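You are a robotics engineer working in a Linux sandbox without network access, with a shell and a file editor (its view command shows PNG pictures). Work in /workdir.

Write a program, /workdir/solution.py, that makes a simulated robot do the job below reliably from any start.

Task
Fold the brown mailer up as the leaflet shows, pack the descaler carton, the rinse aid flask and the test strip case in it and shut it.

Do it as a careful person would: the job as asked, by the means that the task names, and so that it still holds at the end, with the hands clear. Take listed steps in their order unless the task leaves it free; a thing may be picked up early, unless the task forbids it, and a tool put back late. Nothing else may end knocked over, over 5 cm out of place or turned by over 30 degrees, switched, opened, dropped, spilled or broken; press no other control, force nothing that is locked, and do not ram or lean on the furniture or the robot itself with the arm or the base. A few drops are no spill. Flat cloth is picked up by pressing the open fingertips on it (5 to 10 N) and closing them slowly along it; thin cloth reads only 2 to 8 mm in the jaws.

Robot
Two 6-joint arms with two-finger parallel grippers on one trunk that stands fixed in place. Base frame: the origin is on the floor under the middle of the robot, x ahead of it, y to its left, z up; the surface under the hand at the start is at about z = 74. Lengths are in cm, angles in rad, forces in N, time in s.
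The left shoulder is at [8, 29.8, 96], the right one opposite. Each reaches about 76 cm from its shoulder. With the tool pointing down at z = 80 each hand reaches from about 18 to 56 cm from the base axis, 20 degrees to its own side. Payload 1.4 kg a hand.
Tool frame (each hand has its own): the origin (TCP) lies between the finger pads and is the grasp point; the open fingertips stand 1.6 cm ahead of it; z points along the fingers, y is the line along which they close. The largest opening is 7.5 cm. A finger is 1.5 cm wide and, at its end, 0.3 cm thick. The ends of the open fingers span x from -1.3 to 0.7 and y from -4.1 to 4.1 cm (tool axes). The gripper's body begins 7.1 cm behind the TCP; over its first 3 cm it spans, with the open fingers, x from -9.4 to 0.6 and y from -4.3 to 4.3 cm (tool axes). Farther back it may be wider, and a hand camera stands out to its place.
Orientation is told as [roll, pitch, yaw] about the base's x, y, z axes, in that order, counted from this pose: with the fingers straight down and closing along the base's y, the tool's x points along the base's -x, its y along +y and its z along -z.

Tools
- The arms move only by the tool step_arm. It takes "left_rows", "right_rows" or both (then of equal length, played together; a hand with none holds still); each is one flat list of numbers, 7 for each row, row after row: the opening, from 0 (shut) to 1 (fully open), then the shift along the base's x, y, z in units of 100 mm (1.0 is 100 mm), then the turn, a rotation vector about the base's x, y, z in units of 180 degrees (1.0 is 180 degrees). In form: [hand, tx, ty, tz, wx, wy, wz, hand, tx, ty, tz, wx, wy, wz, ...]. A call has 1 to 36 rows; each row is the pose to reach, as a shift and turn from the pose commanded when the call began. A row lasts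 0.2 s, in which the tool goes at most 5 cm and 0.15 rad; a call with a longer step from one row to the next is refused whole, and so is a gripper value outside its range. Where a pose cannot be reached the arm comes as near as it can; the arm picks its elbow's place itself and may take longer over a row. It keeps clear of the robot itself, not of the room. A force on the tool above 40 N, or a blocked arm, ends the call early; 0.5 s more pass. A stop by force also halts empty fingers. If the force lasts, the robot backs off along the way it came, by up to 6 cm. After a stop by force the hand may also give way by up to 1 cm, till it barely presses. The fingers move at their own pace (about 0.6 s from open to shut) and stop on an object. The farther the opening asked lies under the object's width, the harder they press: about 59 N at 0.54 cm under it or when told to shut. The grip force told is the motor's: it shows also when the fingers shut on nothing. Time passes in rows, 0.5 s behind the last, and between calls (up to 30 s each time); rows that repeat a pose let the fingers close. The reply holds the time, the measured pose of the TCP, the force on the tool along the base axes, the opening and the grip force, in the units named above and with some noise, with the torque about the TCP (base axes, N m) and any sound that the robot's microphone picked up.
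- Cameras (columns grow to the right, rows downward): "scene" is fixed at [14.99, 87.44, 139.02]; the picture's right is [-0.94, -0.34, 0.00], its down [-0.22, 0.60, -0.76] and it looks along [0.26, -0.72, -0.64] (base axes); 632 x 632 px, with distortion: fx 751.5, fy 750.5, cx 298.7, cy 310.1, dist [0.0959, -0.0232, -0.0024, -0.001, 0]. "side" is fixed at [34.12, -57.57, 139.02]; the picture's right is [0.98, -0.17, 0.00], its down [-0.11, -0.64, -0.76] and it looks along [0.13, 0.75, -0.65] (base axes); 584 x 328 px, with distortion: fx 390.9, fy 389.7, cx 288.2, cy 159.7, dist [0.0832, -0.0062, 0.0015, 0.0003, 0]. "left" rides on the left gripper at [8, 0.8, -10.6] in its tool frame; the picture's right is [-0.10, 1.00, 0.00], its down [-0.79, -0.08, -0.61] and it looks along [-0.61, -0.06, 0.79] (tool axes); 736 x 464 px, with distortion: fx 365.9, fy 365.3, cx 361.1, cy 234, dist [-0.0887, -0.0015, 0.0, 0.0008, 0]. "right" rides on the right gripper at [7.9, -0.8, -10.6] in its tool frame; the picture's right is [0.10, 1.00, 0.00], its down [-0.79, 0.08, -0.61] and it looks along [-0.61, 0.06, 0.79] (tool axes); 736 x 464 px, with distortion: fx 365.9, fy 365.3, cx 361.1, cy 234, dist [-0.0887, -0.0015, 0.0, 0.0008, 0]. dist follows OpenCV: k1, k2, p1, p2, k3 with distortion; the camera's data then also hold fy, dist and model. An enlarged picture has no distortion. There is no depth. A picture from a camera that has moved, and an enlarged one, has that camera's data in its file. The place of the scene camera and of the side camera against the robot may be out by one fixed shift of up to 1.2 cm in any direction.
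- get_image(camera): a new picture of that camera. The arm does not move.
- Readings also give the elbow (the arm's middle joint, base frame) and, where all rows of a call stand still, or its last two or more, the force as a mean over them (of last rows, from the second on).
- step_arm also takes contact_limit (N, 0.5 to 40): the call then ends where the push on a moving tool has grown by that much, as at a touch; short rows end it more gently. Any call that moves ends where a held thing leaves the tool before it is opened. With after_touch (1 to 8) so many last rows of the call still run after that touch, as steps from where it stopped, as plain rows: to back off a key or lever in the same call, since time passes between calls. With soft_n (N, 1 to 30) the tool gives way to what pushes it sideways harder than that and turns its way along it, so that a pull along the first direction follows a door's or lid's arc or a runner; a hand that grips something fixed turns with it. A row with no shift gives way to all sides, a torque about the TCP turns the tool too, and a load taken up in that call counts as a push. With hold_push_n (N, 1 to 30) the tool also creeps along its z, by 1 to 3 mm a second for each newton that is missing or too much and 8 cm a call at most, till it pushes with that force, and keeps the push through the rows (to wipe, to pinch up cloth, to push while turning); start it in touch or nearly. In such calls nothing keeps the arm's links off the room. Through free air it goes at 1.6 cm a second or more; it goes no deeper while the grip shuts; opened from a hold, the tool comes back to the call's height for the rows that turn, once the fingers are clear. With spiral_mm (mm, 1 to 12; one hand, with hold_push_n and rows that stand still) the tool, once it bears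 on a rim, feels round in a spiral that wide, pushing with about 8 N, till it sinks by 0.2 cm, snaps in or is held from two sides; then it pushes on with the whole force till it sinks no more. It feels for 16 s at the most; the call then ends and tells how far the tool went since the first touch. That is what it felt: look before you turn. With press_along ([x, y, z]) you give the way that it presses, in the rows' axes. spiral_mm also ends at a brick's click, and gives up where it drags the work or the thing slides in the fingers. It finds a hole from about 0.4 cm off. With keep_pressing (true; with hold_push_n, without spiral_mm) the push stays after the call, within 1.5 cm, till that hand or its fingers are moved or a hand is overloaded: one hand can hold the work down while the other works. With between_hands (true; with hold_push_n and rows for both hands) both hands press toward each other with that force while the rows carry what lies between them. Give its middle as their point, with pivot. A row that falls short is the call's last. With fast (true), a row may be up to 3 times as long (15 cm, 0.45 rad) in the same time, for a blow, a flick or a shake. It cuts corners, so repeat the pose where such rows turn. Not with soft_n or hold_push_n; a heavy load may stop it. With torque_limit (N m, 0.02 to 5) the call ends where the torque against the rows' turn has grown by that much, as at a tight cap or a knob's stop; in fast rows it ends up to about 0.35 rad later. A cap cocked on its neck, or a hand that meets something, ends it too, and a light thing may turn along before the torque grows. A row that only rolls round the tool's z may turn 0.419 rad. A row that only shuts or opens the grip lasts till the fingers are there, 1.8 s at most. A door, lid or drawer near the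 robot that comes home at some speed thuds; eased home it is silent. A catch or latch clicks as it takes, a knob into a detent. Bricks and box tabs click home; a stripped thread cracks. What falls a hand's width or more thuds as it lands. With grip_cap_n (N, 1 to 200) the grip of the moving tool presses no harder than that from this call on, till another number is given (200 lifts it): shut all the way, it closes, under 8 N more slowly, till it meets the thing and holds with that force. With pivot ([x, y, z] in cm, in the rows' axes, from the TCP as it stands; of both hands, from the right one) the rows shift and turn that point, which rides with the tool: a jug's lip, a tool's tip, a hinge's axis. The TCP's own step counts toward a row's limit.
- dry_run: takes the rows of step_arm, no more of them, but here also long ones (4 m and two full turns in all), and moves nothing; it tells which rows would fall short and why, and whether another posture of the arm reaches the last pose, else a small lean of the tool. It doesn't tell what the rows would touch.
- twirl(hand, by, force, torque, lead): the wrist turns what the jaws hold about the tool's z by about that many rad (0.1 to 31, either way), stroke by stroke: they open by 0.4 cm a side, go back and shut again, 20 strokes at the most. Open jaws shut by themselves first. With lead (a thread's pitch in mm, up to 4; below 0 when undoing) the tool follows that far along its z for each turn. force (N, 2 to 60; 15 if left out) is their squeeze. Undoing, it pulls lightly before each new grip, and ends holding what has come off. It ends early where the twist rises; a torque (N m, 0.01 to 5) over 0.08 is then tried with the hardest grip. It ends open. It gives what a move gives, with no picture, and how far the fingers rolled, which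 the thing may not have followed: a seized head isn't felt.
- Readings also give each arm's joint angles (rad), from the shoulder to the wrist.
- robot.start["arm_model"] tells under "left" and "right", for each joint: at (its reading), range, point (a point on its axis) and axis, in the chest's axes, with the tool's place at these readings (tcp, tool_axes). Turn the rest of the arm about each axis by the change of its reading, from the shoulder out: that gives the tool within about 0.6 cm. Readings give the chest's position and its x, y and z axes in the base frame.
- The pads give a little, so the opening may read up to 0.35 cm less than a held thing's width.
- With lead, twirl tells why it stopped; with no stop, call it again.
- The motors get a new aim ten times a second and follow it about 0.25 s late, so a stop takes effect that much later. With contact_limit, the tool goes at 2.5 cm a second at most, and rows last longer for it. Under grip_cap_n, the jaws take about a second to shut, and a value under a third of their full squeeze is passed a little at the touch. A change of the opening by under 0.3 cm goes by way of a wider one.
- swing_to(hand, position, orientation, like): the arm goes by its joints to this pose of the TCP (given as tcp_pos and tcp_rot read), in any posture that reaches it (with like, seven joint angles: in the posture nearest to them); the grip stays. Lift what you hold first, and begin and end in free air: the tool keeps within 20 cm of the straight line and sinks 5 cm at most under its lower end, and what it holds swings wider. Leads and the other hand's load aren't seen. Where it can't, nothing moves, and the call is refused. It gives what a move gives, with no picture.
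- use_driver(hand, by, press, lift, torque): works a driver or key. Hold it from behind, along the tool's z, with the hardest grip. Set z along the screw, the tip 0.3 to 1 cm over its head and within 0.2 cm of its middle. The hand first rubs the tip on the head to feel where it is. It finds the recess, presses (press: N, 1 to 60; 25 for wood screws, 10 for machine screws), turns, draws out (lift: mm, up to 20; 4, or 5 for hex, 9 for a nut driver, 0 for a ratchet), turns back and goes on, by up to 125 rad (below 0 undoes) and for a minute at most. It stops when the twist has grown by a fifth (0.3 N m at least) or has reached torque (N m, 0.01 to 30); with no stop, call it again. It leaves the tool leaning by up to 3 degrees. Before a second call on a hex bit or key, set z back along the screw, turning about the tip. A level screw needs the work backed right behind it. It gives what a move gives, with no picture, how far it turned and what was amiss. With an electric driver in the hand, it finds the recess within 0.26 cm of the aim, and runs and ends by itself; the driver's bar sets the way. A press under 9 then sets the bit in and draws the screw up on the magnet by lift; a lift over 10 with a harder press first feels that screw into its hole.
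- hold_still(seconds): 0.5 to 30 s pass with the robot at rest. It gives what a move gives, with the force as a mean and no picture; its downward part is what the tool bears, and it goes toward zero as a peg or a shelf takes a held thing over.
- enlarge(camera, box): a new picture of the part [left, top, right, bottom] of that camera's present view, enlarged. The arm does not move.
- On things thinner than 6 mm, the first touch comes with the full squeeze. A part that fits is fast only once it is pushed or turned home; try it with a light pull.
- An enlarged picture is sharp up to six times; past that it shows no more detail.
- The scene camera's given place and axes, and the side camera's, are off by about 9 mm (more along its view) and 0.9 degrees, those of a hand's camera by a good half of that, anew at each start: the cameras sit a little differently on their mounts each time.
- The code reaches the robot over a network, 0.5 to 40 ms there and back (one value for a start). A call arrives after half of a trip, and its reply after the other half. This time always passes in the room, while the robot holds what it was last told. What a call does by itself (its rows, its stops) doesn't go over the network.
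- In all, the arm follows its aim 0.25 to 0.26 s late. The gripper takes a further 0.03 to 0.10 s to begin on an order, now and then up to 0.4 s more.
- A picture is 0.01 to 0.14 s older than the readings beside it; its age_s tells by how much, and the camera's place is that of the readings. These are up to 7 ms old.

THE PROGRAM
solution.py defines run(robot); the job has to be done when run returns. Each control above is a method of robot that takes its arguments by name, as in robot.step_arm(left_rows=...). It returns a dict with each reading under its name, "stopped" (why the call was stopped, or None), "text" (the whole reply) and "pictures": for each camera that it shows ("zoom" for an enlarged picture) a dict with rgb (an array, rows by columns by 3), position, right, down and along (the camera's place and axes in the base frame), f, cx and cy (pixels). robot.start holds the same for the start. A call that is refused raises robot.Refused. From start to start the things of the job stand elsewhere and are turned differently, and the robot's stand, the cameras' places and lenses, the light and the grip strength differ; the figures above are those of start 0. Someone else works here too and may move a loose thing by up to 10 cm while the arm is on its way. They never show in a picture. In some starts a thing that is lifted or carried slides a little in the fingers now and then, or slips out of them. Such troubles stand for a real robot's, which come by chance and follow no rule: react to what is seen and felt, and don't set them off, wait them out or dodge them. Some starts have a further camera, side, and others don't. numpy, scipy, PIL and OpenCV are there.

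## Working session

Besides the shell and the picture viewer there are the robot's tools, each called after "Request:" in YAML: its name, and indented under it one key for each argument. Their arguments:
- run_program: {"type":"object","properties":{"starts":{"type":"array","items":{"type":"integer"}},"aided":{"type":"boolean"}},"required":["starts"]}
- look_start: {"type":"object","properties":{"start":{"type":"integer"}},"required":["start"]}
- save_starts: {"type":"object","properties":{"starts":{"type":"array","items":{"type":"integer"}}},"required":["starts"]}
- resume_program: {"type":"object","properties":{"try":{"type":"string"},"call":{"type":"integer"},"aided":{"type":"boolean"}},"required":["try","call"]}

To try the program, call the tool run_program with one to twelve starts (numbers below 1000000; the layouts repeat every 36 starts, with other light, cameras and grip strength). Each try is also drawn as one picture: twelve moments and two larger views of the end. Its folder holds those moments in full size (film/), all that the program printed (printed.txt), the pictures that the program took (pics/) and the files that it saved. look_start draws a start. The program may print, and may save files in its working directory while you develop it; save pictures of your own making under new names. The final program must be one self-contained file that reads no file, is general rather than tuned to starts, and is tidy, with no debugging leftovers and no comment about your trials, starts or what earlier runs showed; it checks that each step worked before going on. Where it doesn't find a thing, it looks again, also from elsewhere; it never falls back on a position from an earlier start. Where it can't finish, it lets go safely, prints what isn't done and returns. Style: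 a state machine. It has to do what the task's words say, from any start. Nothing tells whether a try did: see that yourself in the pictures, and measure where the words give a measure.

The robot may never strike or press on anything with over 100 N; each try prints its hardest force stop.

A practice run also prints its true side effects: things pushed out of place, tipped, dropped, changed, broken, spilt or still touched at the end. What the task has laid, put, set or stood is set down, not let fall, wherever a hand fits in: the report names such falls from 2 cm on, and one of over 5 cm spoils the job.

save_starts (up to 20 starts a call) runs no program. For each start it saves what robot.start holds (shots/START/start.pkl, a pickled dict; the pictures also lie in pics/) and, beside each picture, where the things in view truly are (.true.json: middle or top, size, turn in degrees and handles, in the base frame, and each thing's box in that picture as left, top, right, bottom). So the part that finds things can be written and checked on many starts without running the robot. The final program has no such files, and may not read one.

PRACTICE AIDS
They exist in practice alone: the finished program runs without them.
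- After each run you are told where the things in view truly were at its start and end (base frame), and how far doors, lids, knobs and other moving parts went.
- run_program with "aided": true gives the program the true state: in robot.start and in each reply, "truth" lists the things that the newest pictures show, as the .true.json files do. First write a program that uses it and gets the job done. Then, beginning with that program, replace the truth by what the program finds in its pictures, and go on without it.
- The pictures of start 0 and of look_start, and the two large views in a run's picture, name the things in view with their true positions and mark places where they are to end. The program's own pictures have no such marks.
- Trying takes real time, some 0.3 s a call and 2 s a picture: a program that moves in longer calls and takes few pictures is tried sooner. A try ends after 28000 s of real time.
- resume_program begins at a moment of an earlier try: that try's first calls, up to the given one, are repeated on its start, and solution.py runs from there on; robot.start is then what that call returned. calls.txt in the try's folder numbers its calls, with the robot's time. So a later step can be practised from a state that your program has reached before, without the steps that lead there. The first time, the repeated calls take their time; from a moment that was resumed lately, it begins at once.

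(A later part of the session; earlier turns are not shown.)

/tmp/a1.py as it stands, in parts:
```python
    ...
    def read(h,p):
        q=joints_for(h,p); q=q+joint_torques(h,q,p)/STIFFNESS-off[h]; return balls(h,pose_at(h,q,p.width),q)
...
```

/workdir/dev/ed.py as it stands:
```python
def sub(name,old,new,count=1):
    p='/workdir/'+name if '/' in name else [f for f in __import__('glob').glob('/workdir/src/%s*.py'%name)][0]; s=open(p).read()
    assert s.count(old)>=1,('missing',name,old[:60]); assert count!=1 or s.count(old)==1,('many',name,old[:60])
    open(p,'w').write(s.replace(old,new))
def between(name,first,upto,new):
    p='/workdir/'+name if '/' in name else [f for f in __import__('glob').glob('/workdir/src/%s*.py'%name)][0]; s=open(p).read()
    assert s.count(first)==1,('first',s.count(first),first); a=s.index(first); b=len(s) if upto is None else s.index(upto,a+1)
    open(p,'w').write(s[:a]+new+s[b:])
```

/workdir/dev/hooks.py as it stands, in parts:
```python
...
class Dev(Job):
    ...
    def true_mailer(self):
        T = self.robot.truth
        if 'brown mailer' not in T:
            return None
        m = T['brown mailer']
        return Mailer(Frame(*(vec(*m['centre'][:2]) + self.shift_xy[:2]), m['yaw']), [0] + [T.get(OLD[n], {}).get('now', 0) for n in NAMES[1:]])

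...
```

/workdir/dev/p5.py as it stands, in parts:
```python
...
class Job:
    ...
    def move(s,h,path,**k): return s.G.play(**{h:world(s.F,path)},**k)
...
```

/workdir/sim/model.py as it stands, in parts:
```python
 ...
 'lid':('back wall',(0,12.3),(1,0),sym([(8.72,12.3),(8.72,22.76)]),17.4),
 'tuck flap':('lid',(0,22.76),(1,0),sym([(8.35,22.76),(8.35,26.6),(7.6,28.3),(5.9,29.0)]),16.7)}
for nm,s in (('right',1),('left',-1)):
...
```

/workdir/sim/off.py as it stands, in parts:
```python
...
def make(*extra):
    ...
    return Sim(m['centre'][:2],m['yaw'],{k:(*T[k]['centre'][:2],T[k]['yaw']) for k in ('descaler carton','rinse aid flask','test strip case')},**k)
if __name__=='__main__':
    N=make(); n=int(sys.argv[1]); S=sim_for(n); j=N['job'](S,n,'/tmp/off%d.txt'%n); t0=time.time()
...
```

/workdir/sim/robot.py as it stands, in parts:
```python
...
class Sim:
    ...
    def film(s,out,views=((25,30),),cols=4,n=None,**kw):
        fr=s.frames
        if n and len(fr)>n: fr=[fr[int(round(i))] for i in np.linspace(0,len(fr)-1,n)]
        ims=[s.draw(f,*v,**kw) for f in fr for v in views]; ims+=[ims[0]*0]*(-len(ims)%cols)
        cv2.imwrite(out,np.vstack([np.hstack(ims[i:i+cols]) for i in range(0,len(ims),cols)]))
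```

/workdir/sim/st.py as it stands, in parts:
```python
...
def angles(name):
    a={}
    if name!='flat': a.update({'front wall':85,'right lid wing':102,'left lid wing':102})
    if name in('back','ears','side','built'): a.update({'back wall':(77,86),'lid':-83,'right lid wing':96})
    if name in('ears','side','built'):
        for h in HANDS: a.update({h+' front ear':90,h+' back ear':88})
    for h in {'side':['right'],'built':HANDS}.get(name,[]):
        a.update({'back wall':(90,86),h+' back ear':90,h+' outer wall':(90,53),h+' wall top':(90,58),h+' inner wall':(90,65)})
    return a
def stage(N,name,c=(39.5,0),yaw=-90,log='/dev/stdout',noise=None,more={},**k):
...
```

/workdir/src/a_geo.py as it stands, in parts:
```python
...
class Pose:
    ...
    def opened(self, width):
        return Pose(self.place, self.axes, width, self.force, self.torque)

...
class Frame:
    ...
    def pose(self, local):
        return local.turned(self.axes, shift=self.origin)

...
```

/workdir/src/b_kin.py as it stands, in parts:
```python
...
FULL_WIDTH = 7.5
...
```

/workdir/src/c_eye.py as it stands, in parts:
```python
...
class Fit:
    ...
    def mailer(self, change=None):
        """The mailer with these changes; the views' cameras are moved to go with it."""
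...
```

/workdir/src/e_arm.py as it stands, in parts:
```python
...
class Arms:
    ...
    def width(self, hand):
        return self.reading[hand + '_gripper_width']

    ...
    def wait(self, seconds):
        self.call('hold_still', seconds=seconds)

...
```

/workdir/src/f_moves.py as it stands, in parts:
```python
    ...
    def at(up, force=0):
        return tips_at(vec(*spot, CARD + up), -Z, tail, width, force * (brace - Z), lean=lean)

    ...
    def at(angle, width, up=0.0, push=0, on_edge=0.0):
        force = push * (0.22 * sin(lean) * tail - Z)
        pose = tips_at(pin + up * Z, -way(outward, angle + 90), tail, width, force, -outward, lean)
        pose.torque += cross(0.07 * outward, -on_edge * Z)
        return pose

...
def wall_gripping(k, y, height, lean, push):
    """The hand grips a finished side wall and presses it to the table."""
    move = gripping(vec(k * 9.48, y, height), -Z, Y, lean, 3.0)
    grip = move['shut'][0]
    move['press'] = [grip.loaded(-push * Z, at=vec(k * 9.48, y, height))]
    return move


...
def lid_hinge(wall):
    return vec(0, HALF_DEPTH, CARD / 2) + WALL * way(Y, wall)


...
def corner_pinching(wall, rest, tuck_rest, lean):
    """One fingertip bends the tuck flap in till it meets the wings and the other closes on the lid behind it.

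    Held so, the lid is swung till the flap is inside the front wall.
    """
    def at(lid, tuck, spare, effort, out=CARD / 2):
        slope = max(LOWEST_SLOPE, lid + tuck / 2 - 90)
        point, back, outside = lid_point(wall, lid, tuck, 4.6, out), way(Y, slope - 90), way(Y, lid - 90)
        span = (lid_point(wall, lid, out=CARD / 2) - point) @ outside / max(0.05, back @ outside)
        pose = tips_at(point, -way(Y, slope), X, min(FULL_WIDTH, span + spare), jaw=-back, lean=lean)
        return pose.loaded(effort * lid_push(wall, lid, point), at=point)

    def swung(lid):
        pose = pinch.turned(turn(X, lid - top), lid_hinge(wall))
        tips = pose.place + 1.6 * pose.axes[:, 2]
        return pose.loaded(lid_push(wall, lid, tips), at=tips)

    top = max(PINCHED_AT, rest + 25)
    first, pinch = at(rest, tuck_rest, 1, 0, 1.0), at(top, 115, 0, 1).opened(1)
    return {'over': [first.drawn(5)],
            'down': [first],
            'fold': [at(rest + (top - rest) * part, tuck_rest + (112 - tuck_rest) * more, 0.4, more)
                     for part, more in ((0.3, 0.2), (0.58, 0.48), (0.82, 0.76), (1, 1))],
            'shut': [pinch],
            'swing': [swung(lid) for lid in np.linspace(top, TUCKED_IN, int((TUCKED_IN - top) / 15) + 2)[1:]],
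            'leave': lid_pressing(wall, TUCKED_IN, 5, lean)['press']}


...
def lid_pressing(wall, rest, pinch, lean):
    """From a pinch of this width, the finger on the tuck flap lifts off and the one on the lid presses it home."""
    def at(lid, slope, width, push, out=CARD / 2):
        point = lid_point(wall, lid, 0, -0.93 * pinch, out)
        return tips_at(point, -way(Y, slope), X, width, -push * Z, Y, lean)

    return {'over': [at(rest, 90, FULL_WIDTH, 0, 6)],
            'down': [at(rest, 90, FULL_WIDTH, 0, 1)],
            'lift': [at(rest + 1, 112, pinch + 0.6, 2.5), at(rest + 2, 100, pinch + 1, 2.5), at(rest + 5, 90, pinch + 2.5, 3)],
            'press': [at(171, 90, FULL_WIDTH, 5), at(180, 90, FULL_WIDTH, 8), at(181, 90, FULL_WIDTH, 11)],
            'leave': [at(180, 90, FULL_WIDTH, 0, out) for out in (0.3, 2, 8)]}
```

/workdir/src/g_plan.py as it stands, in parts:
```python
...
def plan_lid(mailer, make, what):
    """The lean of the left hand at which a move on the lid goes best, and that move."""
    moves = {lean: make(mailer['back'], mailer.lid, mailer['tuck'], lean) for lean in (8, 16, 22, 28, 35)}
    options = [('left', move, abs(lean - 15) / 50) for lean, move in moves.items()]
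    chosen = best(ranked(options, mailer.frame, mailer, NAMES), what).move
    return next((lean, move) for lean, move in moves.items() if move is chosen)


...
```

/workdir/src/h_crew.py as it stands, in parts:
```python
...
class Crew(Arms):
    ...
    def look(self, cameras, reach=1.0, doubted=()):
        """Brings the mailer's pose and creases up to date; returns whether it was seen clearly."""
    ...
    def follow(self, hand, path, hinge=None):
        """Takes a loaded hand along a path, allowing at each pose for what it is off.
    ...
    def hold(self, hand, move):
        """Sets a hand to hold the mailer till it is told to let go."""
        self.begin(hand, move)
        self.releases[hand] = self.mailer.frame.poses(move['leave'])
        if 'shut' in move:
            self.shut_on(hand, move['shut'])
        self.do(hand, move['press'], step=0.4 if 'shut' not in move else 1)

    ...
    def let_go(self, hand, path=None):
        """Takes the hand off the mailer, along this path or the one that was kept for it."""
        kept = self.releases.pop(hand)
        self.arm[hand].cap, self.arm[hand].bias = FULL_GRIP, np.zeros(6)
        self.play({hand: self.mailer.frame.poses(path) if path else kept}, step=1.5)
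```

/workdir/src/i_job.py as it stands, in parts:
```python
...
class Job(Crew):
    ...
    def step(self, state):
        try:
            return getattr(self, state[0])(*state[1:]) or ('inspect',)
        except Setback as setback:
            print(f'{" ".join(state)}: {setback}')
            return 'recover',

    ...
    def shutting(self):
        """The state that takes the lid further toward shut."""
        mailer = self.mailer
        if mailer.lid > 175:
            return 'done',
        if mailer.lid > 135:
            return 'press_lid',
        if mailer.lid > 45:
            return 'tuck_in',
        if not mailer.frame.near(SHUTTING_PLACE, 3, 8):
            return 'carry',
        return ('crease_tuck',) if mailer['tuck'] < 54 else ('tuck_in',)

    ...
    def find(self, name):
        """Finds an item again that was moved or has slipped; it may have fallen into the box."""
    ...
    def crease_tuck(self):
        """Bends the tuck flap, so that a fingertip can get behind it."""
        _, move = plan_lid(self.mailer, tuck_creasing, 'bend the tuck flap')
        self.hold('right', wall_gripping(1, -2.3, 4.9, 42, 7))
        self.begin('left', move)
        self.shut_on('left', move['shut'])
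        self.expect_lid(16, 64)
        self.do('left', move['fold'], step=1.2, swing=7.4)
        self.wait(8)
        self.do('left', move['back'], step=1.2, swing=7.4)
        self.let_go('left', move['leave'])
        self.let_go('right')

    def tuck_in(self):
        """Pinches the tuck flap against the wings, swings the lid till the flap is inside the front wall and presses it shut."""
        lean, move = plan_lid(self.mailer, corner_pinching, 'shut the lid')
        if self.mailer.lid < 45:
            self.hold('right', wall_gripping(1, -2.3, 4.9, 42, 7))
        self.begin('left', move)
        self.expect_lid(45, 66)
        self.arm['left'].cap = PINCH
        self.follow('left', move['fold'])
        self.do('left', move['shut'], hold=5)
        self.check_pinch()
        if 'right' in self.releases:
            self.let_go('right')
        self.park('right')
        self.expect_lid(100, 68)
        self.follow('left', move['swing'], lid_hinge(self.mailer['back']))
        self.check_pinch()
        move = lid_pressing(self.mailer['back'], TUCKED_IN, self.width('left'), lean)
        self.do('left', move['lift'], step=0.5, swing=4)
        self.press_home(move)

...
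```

```bash
cd /workdir; sed -n '1,175p' src/a_geo.py
```

```text
"""Folds the flat mailer, packs the three items and shuts the lid.

The program is a state machine (class Job).  Each state looks at the mailer with
a hand camera, does one fold, looks again and names the state that comes next.

Lengths are in cm, forces in N, torques in N m.  Joint angles are in rad, all
other angles in degrees.  The mailer's own frame has its origin on the table under
the middle of the base panel, x toward the right wall and y toward the lid.
"""
import re
from collections import Counter, namedtuple
from itertools import product, takewhile

import cv2
import numpy as np
from scipy.optimize import least_squares
from scipy.spatial.distance import cdist
from scipy.spatial.transform import Rotation

# ------------------------------------------------------------------ geometry

DEG = np.pi / 180
TABLE = 74.0
X, Y, Z = np.eye(3)
DOWN = np.diag([-1.0, 1.0, -1.0])


class Setback(Exception):
    """A step did not go as planned; the state machine looks again and carries on."""


def vec(*values):
    return np.array(values, float)


def norm(v):
    return float(np.linalg.norm(v))


def sin(angle):
    return np.sin(angle * DEG)


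def cos(angle):
    return np.cos(angle * DEG)


def wrap(angle):
    return (angle + 180) % 360 - 180


def cross(a, b):
    return vec(a[1] * b[2] - a[2] * b[1], a[2] * b[0] - a[0] * b[2], a[0] * b[1] - a[1] * b[0])


def turn(axis, angle=1.0):
    """The matrix of a turn by angle * |axis| degrees about the axis."""
    return cv2.Rodrigues(np.asarray(axis, float) * (angle * DEG))[0]


def turn_of(matrix):
    """A matrix's turn as a vector in degrees."""
    return Rotation.from_matrix(matrix).as_rotvec() / DEG


def way(outward, angle):
    """The direction that rises by the angle from a level one."""
    return outward * cos(angle) + Z * sin(angle)


def aim(fingers, tail):
    """Tool axes with z along `fingers` and the gripper's long side (-x) toward `tail`."""
    z = fingers / norm(fingers)
    x = z * (tail @ z) - tail
    x = x / norm(x)
    return np.array([x, cross(z, x), z]).T


class Pose:
    """A hand's place, its axes, its opening, and the force and torque it is to exert."""

    def __init__(self, place, axes, width=0.0, force=(0, 0, 0), torque=(0, 0, 0)):
        self.place = np.asarray(place, float)
        self.axes = axes
        self.width = width
        self.force = np.asarray(force, float)
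        self.torque = np.asarray(torque, float)

    def opened(self, width):
        return Pose(self.place, self.axes, width, self.force, self.torque)

    def loaded(self, force=(0, 0, 0), at=None, torque=(0, 0, 0)):
        lever = np.zeros(3) if at is None else (at - self.place) / 100
        return Pose(self.place, self.axes, self.width, force, cross(lever, force) + torque)

    def moved(self, by):
        return Pose(self.place + by, self.axes, self.width, self.force, self.torque)

    def shifted(self, by):
        return self.moved(by).loaded()

    def raised(self, by):
        return self.shifted(by * Z)

    def drawn(self, by):
        return self.shifted(-by * self.axes[:, 2])

    def turned(self, matrix, about=0.0, shift=0.0):
        place = about + matrix @ (self.place - about) + shift
        return Pose(place, matrix @ self.axes, self.width, matrix @ self.force, matrix @ self.torque)

    def toward(self, other, part):
        def mix(a, b):
            return a + (b - a) * part
        axes = turn(turn_of(other.axes @ self.axes.T), part) @ self.axes
        return Pose(mix(self.place, other.place), axes, mix(self.width, other.width),
                    mix(self.force, other.force), mix(self.torque, other.torque))


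def tips_at(point, fingers, tail, width=0.0, force=(0, 0, 0), jaw=None, lean=0.0):
    """The pose that puts the fingertips at a point.

    With `jaw`, the tip of the finger on that side goes there.  `lean` lifts the
    gripper's long side, so that the tips rest on their other corner.
    """
    axes = aim(fingers, tail) @ turn(Y, -lean)
    side = 0.0 if jaw is None else np.sign(axes[:, 1] @ jaw) * width / 2
    tip = vec(0.6 * min(1.0, max(-1.0, lean / 8)), side, 1.6)
    return Pose(point - axes @ tip, axes, width).loaded(force, at=point)


class Frame:
    """A place on the table and a turn about the vertical."""

    def __init__(self, x, y, yaw):
        self.origin = vec(x, y, TABLE)
        self.yaw = wrap(yaw)
        self.axes = turn(Z, yaw)

    def points(self, local):
        return self.origin + np.asarray(local, float) @ self.axes.T

    def local(self, points):
        return (points - self.origin) @ self.axes

    def pose(self, local):
        return local.turned(self.axes, shift=self.origin)

    def poses(self, path):
        return [self.pose(local) for local in path]

    def local_pose(self, pose):
        return pose.turned(self.axes.T, self.origin, -self.origin)

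    def toward(self, other, part):
        x, y, _ = self.origin + (other.origin - self.origin) * part
        return Frame(x, y, self.yaw + wrap(other.yaw - self.yaw) * part)

    def near(self, other, distance, angle):
        return norm(other.origin - self.origin) < distance and abs(wrap(other.yaw - self.yaw)) < angle


# -------------------------------------------------------------------- mailer

HANDS = ('left', 'right')
OTHER = {'left': 'right', 'right': 'left'}
SIGN = {'left': -1, 'right': 1}
CARD = 0.3
WALL = 6.91
HALF_DEPTH = 5.39
LID_DEPTH = 10.46


def flipped(outline, sx=1, sy=1):
    points = [(sx * x, sy * y) for x, y in outline]
```

```bash
cd /workdir; grep -n "^def " sim/model.py | cut -c1-200; sed -n 11,23p sim/robot.py | cut -c1-220; sim/run - <<'E'
from ed import *
sub('i',"""        _, move = plan_lid(self.mailer, tuck_creasing, 'bend the tuck flap')
        self.hold('right', wall_gripping(1, -2.3, 4.9, 42, 7))
""","""        _, move = plan_lid(self.mailer, tuck_creasing, 'bend the tuck flap')
""")
sub('i',"""        self.let_go('left', move['leave'])
        self.let_go('right')

    def tuck_in""","""        self.let_go('left', move['leave'])

    def tuck_in""")
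E
cat > dev/lids.py <<'E'
"""offline lid regression: lids.py [crease] ; cases of finger friction and frame error"""
from st import *
import re
from multiprocessing import Pool
CASES=[(mu,n) for mu in eval(os.environ.get('MU','(0.62,)')) for n in ((0,0,0,0),(0.3,0.4,2,0.3),(-0.3,-0.4,-2,0.3),(0.3,0.4,-2,-0.3),(0,-0.4,2,-0.3))]
def one(case):
    mu,n=case; N=make(); tag='%g_%s'%(mu,'_'.join(map(str,n))); log='/tmp/lid_%s.txt'%tag
    exec(os.environ.get('SET',''),N)
    more={'right lid wing':95,'left lid wing':float(os.environ.get('LW',102)),'lid':-77}
    crease='crease' in sys.argv
    if not crease: more.update({'tuck flap':60,'lid':-70})
    S,j=stage(N,'built',(37.5,5),-10,more=more,log=log,noise=np.array(n[:3]),mu_f=mu)
    N['TABLE']=74+n[3]; j.look(()); j.packed=list(N['ITEMS']); j.story=[]
    if crease: j.step(('crease_tuck',)); j.look(())
    r=j.step(('tuck_in',))
    if r==('recover',): j.step(r)
    j.wait(2); m=j.true_mailer(); t=open(log).read(); t=t[t.find('STATE tuck_in'):]
    ws=re.findall(r'(?:follow|tuck_in):\d+ l .*? w([\d.]+)',t)
    return '%-26s %s | %s | (%.1f %.1f %.0f) lid %.0f K%.0f'%(tag,'!' if r==('recover',) else ' ',' '.join(w[:3] for w in ws[3:]),*m.frame.origin[:2],m.frame.yaw,m.lid,m['tuck'])
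if __name__=='__main__':
    with Pool(2) as p:
        for l in p.imap(one,CASES): print(l,flush=True)
E
time MU="(0.6,0.8)" sim/run dev/lids.py
```

```text
7:def mir(p): return [(-x,y) for x,y in p]
8:def flip(p): return [(x,-y) for x,y in p]
9:def sym(p): return p+mir(p)[::-1]
32:def xml(c,yaw,items,edge=22,mu_f=0.55,mu_c=0.5):
    def __init__(s,c=(40,0),yaw=-90,items={},edge=22,seed=None,err=0,stiff=1,**kw):
        s.m=mujoco.MjModel.from_xml_string(xml(c,yaw,items,edge,**kw)); s.d=mujoco.MjData(s.m); m=s.m; s.items=list(items)
        s.names=[n for n in PAN if n!='base']; s.jid=np.array([m.joint(n.replace(' ','_')).id for n in s.names]); s.ja=m.jnt_qposadr[s.jid]
        m.jnt_stiffness[s.jid]*=stiff
        s.rest=np.zeros(len(s.jid)); s.ref=s.rest.copy(); s.exc=s.rest+10.6*D; s.Mp=m.jnt_stiffness[s.jid]*0.8
        s.qa={h:np.array([m.joint(h+str(i)).qposadr[0] for i in range(6)]) for h in HANDS}; s.ca={h:m.actuator(h+'0').id for h in HANDS}
        rng=np.random.default_rng(seed); s.off={h:err*rng.normal(size=6)*np.array([.25,.25,.25,.4,.4,2])*D for h in HANDS}
        s.cmd={}; s.g={h:1. for h in HANDS}; s.gnow={h:1. for h in HANDS}; s.qt={}
        for h,p in (('left',(29,27,100)),('right',(29,-27,100))):
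            s.cmd[h]=(np.array(p,float),K['DOWN']); q=ik(h,*s.cmd[h]); s.d.qpos[s.qa[h]]=q+s.off[h]; s.qt[h]=q; s.d.ctrl[s.ca[h]:s.ca[h]+7]=[*(q+s.off[h]),0.0375]
            for k in (1,-1): s.d.joint('%s_f%d'%(h,k)).qpos=0.0375
        s.frames=[]; s.hits={}; s.sounds=[]; s.calls=0; s.maxf=0; s.every=0; s.tnext=0
        mujoco.mj_forward(m,s.d); s.start=s.reply(None); s.start['pictures']={}
0.6_0_0_0_0                  | 5.8 4.5 4.3 4.2 4.2 4.1 4.0 3.8 6.3 | (36.8 3.4 -9) lid 168 K98
0.6_0.3_0.4_2_0.3            | 5.8 3.8 3.6 3.5 3.5 3.4 3.3 3.1 5.6 | (37.1 4.3 -5) lid 123 K55
0.6_-0.3_-0.4_-2_0.3       ! | 5.7 0.9 | (37.5 5.6 -13) lid 66 K64
0.6_0.3_0.4_-2_-0.3          | 5.8 4.5 4.3 4.3 4.2 4.1 3.9 3.6 6.2 | (36.6 4.0 -11) lid 168 K98
0.6_0_-0.4_2_-0.3            | 5.8 4.5 4.4 4.2 4.1 4.1 4.0 4.0 6.5 | (37.5 3.4 -6) lid 169 K98
0.8_0_0_0_0                  | 5.8 4.8 4.6 4.6 4.5 4.5 4.4 4.4 6.9 | (36.6 2.9 -8) lid 124 K61
0.8_0.3_0.4_2_0.3            | 5.8 4.3 4.1 4.1 4.1 4.0 4.0 3.9 6.4 | (37.3 4.8 -5) lid 123 K56
0.8_-0.3_-0.4_-2_0.3       ! | 5.7 0.9 | (37.4 5.6 -13) lid 66 K69
0.8_0.3_0.4_-2_-0.3          | 5.8 4.8 4.6 4.6 4.5 4.4 4.4 4.3 6.8 | (36.0 3.3 -10) lid 126 K60
0.8_0_-0.4_2_-0.3            | 5.8 4.7 4.6 4.5 4.5 4.4 4.4 4.3 6.8 | (37.5 3.1 -6) lid 169 K98
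tuck_in: the lid has slipped out of the pinch
tuck_in: the lid has slipped out of the pinch
real	0m45.281s
user	1m27.697s
sys	0m0.217s
```

```bash
cd /workdir; f() { grep -v "settle\|>reach\|>park" | sed 's/  */ /g; s/\. / /g; s/\.\]/]/g; s/\[ /[/g; s/-0 /0 /g; s/ | $//; s/^ //; s/ carton\[.*//' | cut -c1-200; }; cat /tmp/lid_0.8_0_0_0_0.txt | f | tail -34; cat /tmp/lid_0.8_-0.3_-0.4_-2_0.3.txt | f | tail -16
```

```text
4 t 7 STATE tuck_in
5 t 9 look hold>begin:433 (37.5 5.0 -10) F85 B89 L-72 K60 lfe90 lbe90 lw102 lo89 lt86 li93 rfe90 rbe90 rw95 ro89 rt86 ri93
6 t 11 hold>begin:433 r e[0 0 -0] F[-10 -9 3] w3.00
7 t 12 hold>shut_on:433 r e[0 -0.1 0 ] F[-9 -8 3] w0.92 | rt84 ri96
7 t 12 hits right_mid1/right_inner_wall 15N; right_mid-1/right_outer_wall 24N
8 t 13 tuck_in>hold:433 r e[0 -0.1 0 ] F[-9 -8 10] w0.91
8 t 13 hits right_mid1/right_inner_wall 11N; right_mid-1/right_outer_wall 24N
9 t 17 hits right_mid1/right_inner_wall 15N; right_mid-1/right_outer_wall 24N
9 t 17 look tuck_in>begin:434 (37.5 5.2 -11) F85 B89 L-72 K60 lfe90 lbe90 lw102 lo89 lt86 li93 rfe90 rbe90 rw95 ro90 rt85 ri95
10 t 19 tuck_in>begin:434 l e[0 0 -0] F[8 13 -2] w4.68
10 t 19 hits right_mid1/right_inner_wall 15N; right_mid-1/right_outer_wall 24N
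11 t 20 tuck_in>follow:437 l e[0 0 -0] F[8 12 -1] w4.85 | L-58 K68
11 t 20 hits right_mid1/right_inner_wall 15N; right_mid-1/right_outer_wall 22N
12 t 21 tuck_in>follow:437 l e[0.2 0.1 -0.1] F[9 11 0] w5.41 | L-44 K81
12 t 21 hits right_mid1/right_inner_wall 15N; right_mid-1/right_outer_wall 23N
13 t 22 tuck_in>follow:437 l e[0.1 0.1 -0.2] F[9 9 1] w5.95 | L-32 K95
13 t 22 hits right_mid1/right_inner_wall 15N; right_mid-1/right_outer_wall 23N
14 t 23 tuck_in>follow:437 l e[0.1 0.2 -0.3] F[10 6 3] w5.80 | L-23 K108
14 t 23 hits right_mid1/right_inner_wall 7N; right_mid-1/right_outer_wall 23N
15 t 25 tuck_in:438 l e[0.1 0.1 0 ] F[1 1 -1] w4.83 | K116
15 t 25 hits right_mid1/right_inner_wall 11N; right_mid-1/right_outer_wall 24N
16 t 27 tuck_in>let_go:441 r e[0 0 0] F[10 8 -2] w3.00 | rt86 ri93
16 t 27 hits right_mid1/right_inner_wall 11N; right_mid-1/right_outer_wall 24N
18 t 31 tuck_in>follow:444 l e[0 0.1 -0.2] F[0 2 -2] w4.68 | L-9
19 t 32 tuck_in>follow:444 l e[-0.1 0 -0.2] F[-9 2 1] w4.60 | L5
20 t 33 tuck_in>follow:444 l e[-0.1 0 -0.2] F[-12 5 3] w4.55 | L20
21 t 34 tuck_in>follow:444 l e[-0.1 0 -0.2] F[-11 8 2] w4.52 | L34
22 t 35 tuck_in>follow:444 l e[-0.1 -0.1 -0.2] F[-10 11 2] w4.49 | L49
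23 t 36 tuck_in>follow:444 l e[-0.1 0 -0.3] F[-11 15 3] w4.46 | L64
24 t 39 tuck_in:447 l e[-0.1 -0.8 0 ] F[10 -8 4] w6.96 | K70 mailer[37.4, 5.3, 74.1] y-10 t0
25 t 40 tuck_in>press_home:448 l e[0 -0.4 -0.4] F[0 0 20] w7.50 | L84 K42 mailer[37.2, 4.7, 74.1] y-10 t0
26 t 50 wait 10 | F91 L87 K47 mailer[36.6, 2.9, 74.1] y-8 t0
27 t 53 press_home>let_go:448 l e[-0.1 0.6 -0.2] F[-1 0 -5] w7.50 | L34 K60
28 t 55 wait 2
11 t 20 hits right_mid1/right_inner_wall 5N
12 t 21 tuck_in>follow:437 l e[-0.2 -1.3 -0.7] F[5 19 6] w5.40 | L-56 K84
12 t 21 hits right_mid1/right_inner_wall 5N
13 t 22 tuck_in>follow:437 l e[-0.3 0.5 -4.2] F[5 16 16] w5.91 | L-26 K106 mailer[37.4, 5.6, 74.1] y-11 t0
13 t 22 hits right_mid1/right_inner_wall 4N
14 t 23 tuck_in>follow:437 l e[-0.3 1.9 -5.1] F[8 11 22] w5.74 | L-9
14 t 23 hits right_mid1/right_inner_wall 7N; right_mid-1/right_outer_wall 1N
15 t 25 tuck_in:438 l e[-0.6 1.3 -2.9] F[5 4 16] w0.96 | K112
15 t 25 hits right_mid1/right_inner_wall 8N; right_mid-1/right_outer_wall 2N
15 t 25 SETBACK
15 t 25 STATE recover
16 t 27 recover>back_off:54 l e[-0.4 -0.1 -0.5] F[2 -2 -6] w2.96 | L-25 K69
16 t 27 hits right_mid1/right_inner_wall 6N; right_mid-1/right_outer_wall 4N
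17 t 30 recover>back_off:54 r e[-0.1 -0.1 -0.1] F[-2 1 -6] w2.91 | mailer[37.4, 5.6, 74.1] y-13 t0
17 t 30 hits right_mid1/front_wall 3N
18 t 32 wait 2
```

```bash
cd /workdir; cat > /tmp/f.sh <<'E'
#!/bin/bash
grep -v "settle\|>reach\|>park${1:+\|$1}" | sed 's/  */ /g; s/\. / /g; s/\.\]/]/g; s/\[ /[/g; s/-0 /0 /g; s/ | $//; s/^ //; s/ carton\[.*//; s/ case\[.*//' | cut -c1-190
E
chmod +x /tmp/f.sh; cat /tmp/lid_0.8_-0.3_-0.4_-2_0.3.txt | /tmp/f.sh | sed -n '12,19p'; sed -n 53,66p sim/robot.py | cut -c1-200; sed -n 123,150p sim/robot.py | grep "def " | cut -c1-200; python3 - <<'E'
import re
s=open('/workdir/src/a_geo.py').read()
i=s.find('def flipped'); print(s[i:i+2600])
E
```

```text
10 t 19 hits right_mid1/right_inner_wall 1N
11 t 20 tuck_in>follow:437 l e[0 -0.1 0.1] F[8 13 -1] w4.85 | B90 L-67 K62
11 t 20 hits right_mid1/right_inner_wall 5N
12 t 21 tuck_in>follow:437 l e[-0.2 -1.3 -0.7] F[5 19 6] w5.40 | L-56 K84
12 t 21 hits right_mid1/right_inner_wall 5N
13 t 22 tuck_in>follow:437 l e[-0.3 0.5 -4.2] F[5 16 16] w5.91 | L-26 K106 mailer[37.4, 5.6, 74.1] y-11 t0
13 t 22 hits right_mid1/right_inner_wall 4N
14 t 23 tuck_in>follow:437 l e[-0.3 1.9 -5.1] F[8 11 22] w5.74 | L-9
    def note(s):
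        f=np.zeros(6)
        for i,c in enumerate(s.d.contact):
            a,b=s.m.geom(c.geom1).name,s.m.geom(c.geom2).name
            ra,rb=[x.split('_')[-1].rstrip('-1') in ('mid','tail','plate','cam','stalk','cyl','j4','j5','fore','upper','tip') for x in (a,b)]
            if not(ra or rb): continue
            if rb and not ra: a,b=b,a
            mujoco.mj_contactForce(s.m,s.d,i,f)
            if f[0]>0.1 and (ra and rb or 'tip' not in a):
                e=s.hits.setdefault((a,b),[s.d.time,s.d.time,0]); e[1]=s.d.time; e[2]=max(e[2],f[0])
    def report(s):
        if s.hits: print('   hits:','; '.join('%s/%s t%.0f-%.0f %.1fN'%(*k,*v) for k,v in s.hits.items()))
        s.hits={}
    def truth(s):
    def draw(s,fr,az,el,span=44,W=400,H=300,at=(0,0,8),yaw=None):
    def film(s,out,views=((25,30),),cols=4,n=None,**kw):
def flipped(outline, sx=1, sy=1):
    points = [(sx * x, sy * y) for x, y in outline]
    return points if sx * sy > 0 else points[::-1]


def symmetric(outline):
    return outline + flipped(outline, -1)


def blank_panels():
    """Each panel's parent, a point on its crease, the crease's axis and its flat outline."""
    ear = [(9.49, 5.68), (14.2, 5.68), (14.62, 6.08), (14.62, 10.5), (12.1, 11.95), (9.49, 12.18)]
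    wing = [(8.72, 12.57), (9.9, 12.7), (11.0, 13.1), (12.9, 14.6), (14.7, 16.85), (14.72, 19.9), (8.72, 22.05)]
    outer = [(9.82, -5.5), (16.73, -5.5), (16.73, 5.5), (9.82, 5.5)]
    top = [(16.73, -5.13), (17.41, -5.13), (17.41, 5.13), (16.73, 5.13)]
    inner = [(17.41, -5.13), (24.3, -4.82), (24.3, 4.82), (17.41, 5.13)]
    panels = {
        'base': (None, 0 * X, X, symmetric([(9.82, -5.39), (9.82, 5.39)])),
        'front': ('base', -5.39 * Y, -X, symmetric([(9.49, -12.3), (9.49, -5.39)])),
        'back': ('base', 5.39 * Y, X, symmetric([(9.49, 5.39), (9.49, 12.3)])),
        'lid': ('back', 12.3 * Y, X, symmetric([(8.72, 12.3), (8.72, 22.76)])),
        'tuck': ('lid', 22.76 * Y, X, symmetric([(8.35, 22.76), (8.35, 26.6), (7.6, 28.3), (5.9, 29.0)])),
    }
    for side, k in SIGN.items():
        panels[side + ' front ear'] = ('front', k * 9.49 * X, -k * Y, flipped(ear, k, -1))
        panels[side + ' back ear'] = ('back', k * 9.49 * X, -k * Y, flipped(ear, k))
        panels[side + ' wing'] = ('lid', k * 8.72 * X, -k * Y, flipped(wing, k))
        panels[side + ' outer'] = ('base', k * 9.82 * X, -k * Y, flipped(outer, k))
        panels[side + ' top'] = (side + ' outer', k * 16.73 * X, -k * Y, flipped(top, k))
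        panels[side + ' inner'] = (side + ' top', k * 17.41 * X, -k * Y, flipped(inner, k))
    return panels


PANELS = blank_panels()
NAMES = list(PANELS)
INDEX = {name: i for i, name in enumerate(NAMES)}
PARENT = [INDEX.get(panel[0], -1) for panel in PANELS.values()]
OUTLINES = [np.array(panel[3]) for panel in PANELS.values()]


def panel_borders():
    """For each panel, rows (a, b, c) such that a x + b y + c is the distance outside a border."""
    borders = np.tile(vec(0, 0, -99), (len(NAMES), 8, 1))
    for i, outline in enumerate(OUTLINES):
        along = np.roll(outline, -1, axis=0) - outline
        outward = along[:, ::-1] * (1, -1) / np.linalg.norm(along, axis=1)[:, None]
        borders[i, :len(outline)] = np.c_[outward, -(outward * outline).sum(1)]
    return borders


def panel_lineage():
    """Entry [i, j] is true where panel i turns with the crease of panel j."""
    lineage = np.eye(len(NAMES), dtype=bool)
```

```bash
cd /workdir; sim/run - <<'E'
from ed import *
sub('f',"first, pinch = at(rest, tuck_rest, 1, 0, 1.0), at(top, 115, 0, 1).opened(1)","first, pinch = at(rest, tuck_rest, 1.5, 0, 1.0), at(top, 115, 0, 1).opened(4)")
sub('f',"(112 - tuck_rest) * more, 0.4, more)","(112 - tuck_rest) * more, 1.2, more)")
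sub('f',"""'lift': [at(rest + 1, 112, pinch + 0.6, 2.5), at(rest + 2, 100, pinch + 1, 2.5), at(rest + 5, 90, pinch + 2.5, 3)],
            'press': [at(171, 90, FULL_WIDTH, 5),""","""'lift': [at(rest + 5, 112, pinch + 0.4, 3.5), at(rest + 10, 100, pinch + 1, 4), at(rest + 13, 90, pinch + 2.5, 4.5)],
            'press': [at(174, 90, FULL_WIDTH, 6),""")
sub('i',"""        self.follow('left', move['swing'], lid_hinge(self.mailer['back']))""","""        least = 2.7 if self.width('left') > 4.25 else 4
        self.follow('left', [pose.opened(least) for pose in move['swing']], lid_hinge(self.mailer['back']))""")
E
MU="(0.5,0.8)" sim/run dev/lids.py; LW=88 MU="(0.7,)" sim/run dev/lids.py
```

```text
0.5_0_0_0_0                  | 6.6 4.4 4.2 4.1 3.9 3.8 3.7 3.2 5.7 | (37.3 4.7 -10) lid 170 K97
0.5_0.3_0.4_2_0.3            | 6.6 4.8 4.0 4.0 4.0 4.0 4.1 4.3 6.8 | (36.5 -11.5 -8) lid 43 K67
0.5_-0.3_-0.4_-2_0.3         | 6.6 5.9 4.0 4.0 4.0 4.0 4.0 4.3 6.8 | (34.2 -12.0 -15) lid 41 K66
0.5_0.3_0.4_-2_-0.3          | 6.6 4.2 4.1 4.0 4.0 4.0 4.0 4.0 6.5 | (36.7 2.9 -10) lid 128 K57
0.5_0_-0.4_2_-0.3            | 6.6 4.3 4.2 4.0 4.0 4.0 4.0 4.0 6.5 | (38.3 4.7 -6) lid 171 K96
0.8_0_0_0_0                  | 6.6 4.9 4.7 4.6 4.6 4.5 4.5 4.5 7.0 | (36.5 3.3 -9) lid 168 K98
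0.8_0.3_0.4_2_0.3            | 6.6 4.4 4.3 4.3 4.2 4.2 4.2 4.1 6.6 | (37.1 3.8 -5) lid 119 K56
0.8_-0.3_-0.4_-2_0.3         | 6.6 4.8 4.0 4.0 4.0 4.0 4.0 4.0 6.5 | (32.8 -14.2 -9) lid 18 K60
0.8_0.3_0.4_-2_-0.3          | 6.6 4.7 4.6 4.5 4.4 4.4 4.4 4.3 6.8 | (36.0 4.2 -10) lid 169 K98
0.8_0_-0.4_2_-0.3            | 6.6 4.7 4.6 4.5 4.5 4.4 4.4 4.3 6.8 | (37.5 3.2 -6) lid 169 K98
0.7_0_0_0_0                  | 6.6 4.0 4.0 4.0 4.0 4.0 4.0 4.0 6.5 | (36.3 2.3 -9) lid 118 K74
0.7_0.3_0.4_2_0.3            | 6.6 4.0 4.0 4.0 4.0 4.0 4.0 4.0 6.5 | (37.0 4.0 -6) lid 167 K98
0.7_-0.3_-0.4_-2_0.3         | 6.6 4.9 4.0 4.0 4.0 4.0 4.0 4.0 6.5 | (33.1 -14.0 -8) lid 18 K60
0.7_0.3_0.4_-2_-0.3          | 6.6 4.0 4.0 4.0 4.0 4.0 4.0 4.0 6.5 | (36.1 2.9 -11) lid 118 K75
0.7_0_-0.4_2_-0.3            | 6.6 4.0 4.0 4.0 4.0 4.0 4.0 4.0 6.5 | (37.1 2.1 -7) lid 120 K74
```

```bash
cd /workdir; cat /tmp/lid_0.8_0.3_0.4_2_0.3.txt | /tmp/f.sh "right_mid" | tail -19;  cat /tmp/lid_0.8_-0.3_-0.4_-2_0.3.txt | /tmp/f.sh "right_mid" | sed -n '7,15p'; cat > /tmp/t7.py <<'E'
from st import *
N=make(); N['OPT'].update(fine=['tuck_in']); n=eval(sys.argv[1])
S,j=stage(N,'built',(37.5,5),-10,more={'right lid wing':95,'lid':-70,'tuck flap':60},log='/tmp/o.txt',noise=np.array(n[:3]),mu_f=0.8)
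N['TABLE']=74+n[3]; j.look(()); j.packed=list(N['ITEMS']); j.story=[]; S.frames=[]
j.step(('tuck_in',)); print([f[2][-22:] for f in S.frames])
S.frames=[S.frames[i] for i in eval(sys.argv[2])]; S.film('view/s.png',views=((-90,0),),cols=5,W=300,H=260,span=30,at=(0,4,12))
E
sim/run /tmp/t7.py "(-0.3,-0.4,-2,0.3)" "range(5,15)"
```

```text
9 t 17 look tuck_in>begin:434 (37.6 5.3 -8) F85 B86 L-73 K60 lfe90 lbe90 lw102 lo89 lt86 li93 rfe90 rbe90 rw95 ro89 rt85 ri95
10 t 19 tuck_in>begin:434 l e[0 0 -0] F[8 12 -3] w5.18 | B86 rt87 ri93
11 t 20 tuck_in>follow:437 l e[0 0 0.1] F[9 11 -2] w5.65 | B90 L-58 K66
12 t 21 tuck_in>follow:437 l e[0 0 0] F[10 9 -1] w6.21 | L-45 K76
13 t 22 tuck_in>follow:437 l e[0.1 0.1 -0.2] F[10 8 0] w6.75 | L-33 K90 mailer[37.5, 5.1, 74.1] y-7 t0
14 t 23 tuck_in>follow:437 l e[0.1 0.1 -0.2] F[3 2 -2] w6.60 | L-25 K104
15 t 25 tuck_in:438 l e[-0.1 -0.1 0.1] F[0 1 -3] w4.49 | K116
16 t 27 tuck_in>let_go:441 r e[0 -0.1 0 ] F[11 7 -1] w3.00
18 t 31 tuck_in>follow:445 l e[-0.1 0.1 -0.2] F[1 2 -2] w4.34 | L-12 mailer[37.6, 4.9, 74.1] y-8 t0
19 t 32 tuck_in>follow:445 l e[0 0.2 -0.2] F[-11 5 4] w4.31 | L2
20 t 33 tuck_in>follow:445 l e[0 0.2 -0.2] F[-11 6 3] w4.27 | L17
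21 t 34 tuck_in>follow:445 l e[0.1 0.1 -0.2] F[-10 9 2] w4.23 | L32
22 t 35 tuck_in>follow:445 l e[0.1 0.1 -0.3] F[-11 12 2] w4.20 | L46
23 t 36 tuck_in>follow:445 l e[0.2 0.1 -0.3] F[-13 18 2] w4.15 | L62
24 t 39 tuck_in:448 l e[-0.2 -0.8 0.1] F[10 -9 5] w6.65 | L72 K68 mailer[37.8, 5.7, 74.1] y-7 t0
25 t 40 tuck_in>press_home:449 l e[-0.1 -0.6 -0.1] F[0 0 18] w7.50 | L83 K46 mailer[37.6, 5.3, 74.1] y-7 t0
26 t 50 wait 10 | F91 L87 K50 mailer[37.1, 3.8, 74.1] y-5 t0
27 t 53 press_home>let_go:449 l e[0.1 0.4 -0.1] F[-1 0 -5] w7.50 | L28 K56
28 t 55 wait 2
6 t 11 hold>begin:433 r e[0 0 0] F[-9 -9 3] w3.00
7 t 12 hold>shut_on:433 r e[-0.1 -0.3 -0.1] F[-8 -7 3] w0.88 | B88 rt75 ri105 mailer[37.4, 5.7, 74.2] y-12 t0
8 t 13 tuck_in>hold:433 r e[0 -0.4 -0.1] F[-7 -6 9] w0.89 |
9 t 17 look tuck_in>begin:434 (37.4 6.0 -12) F85 B85 L-73 K60 lfe90 lbe90 lw102 lo89 lt86 li93 rfe90 rbe90 rw95 ro90 rt85 ri95
10 t 19 tuck_in>begin:434 l e[0 0 -0] F[8 13 -2] w5.18 | rt87 ri93
11 t 20 tuck_in>follow:437 l e[0 -0.1 0.1] F[8 13 -1] w5.65 | B89 L-68 K62
12 t 21 tuck_in>follow:437 l e[-0.2 -1.7 0 ] F[5 20 5] w6.21 | B91 L-64 K86
13 t 22 tuck_in>follow:437 l e[-1 -3.8 2 ] F[2 24 6] w6.76 | L-80 K110 rt90 ri90 mailer[37.8, 4.7, 74.1] y-12 t0
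14 t 23 tuck_in>follow:437 l e[-1.4 -4.6 3.1] F[6 25 3] w6.62 | L-88 K116 rt92 ri89 mailer[37.9, 4.1, 74.1] y-12 t0
['go_over>reach:433 t9.3', 'hold>begin:433 t10.8', 'hold>shut_on:433 t12.1', 'tuck_in>hold:433 t13.0', 'o_over>reach:434 t17.3', 'uck_in>begin:434 t18.6', 'ck_in>follow:437 t20.1', 'ck_in>follow:437 t21.4', 'ck_in>follow:437 t22.5', 'ck_in>follow:437 t23.4', 'tuck_in:438 t25.1', 'ck_in>let_go:441 t27.4', 'tuck_in>park:442 t29.9', 'ck_in>follow:445 t31.0', 'ck_in>follow:445 t32.1', 'ck_in>follow:445 t33.2', 'ck_in>follow:445 t34.3', 'ck_in>follow:445 t35.4', 'ck_in>follow:445 t36.5', 'tuck_in:448 t37.6', 'tuck_in:448 t38.7', 'tuck_in:448 t39.8', 'n>press_home:449 t40.7', 'n>press_home:449 t41.6', 'n>press_home:449 t42.3', '_home>let_go:449 t54.6']
```

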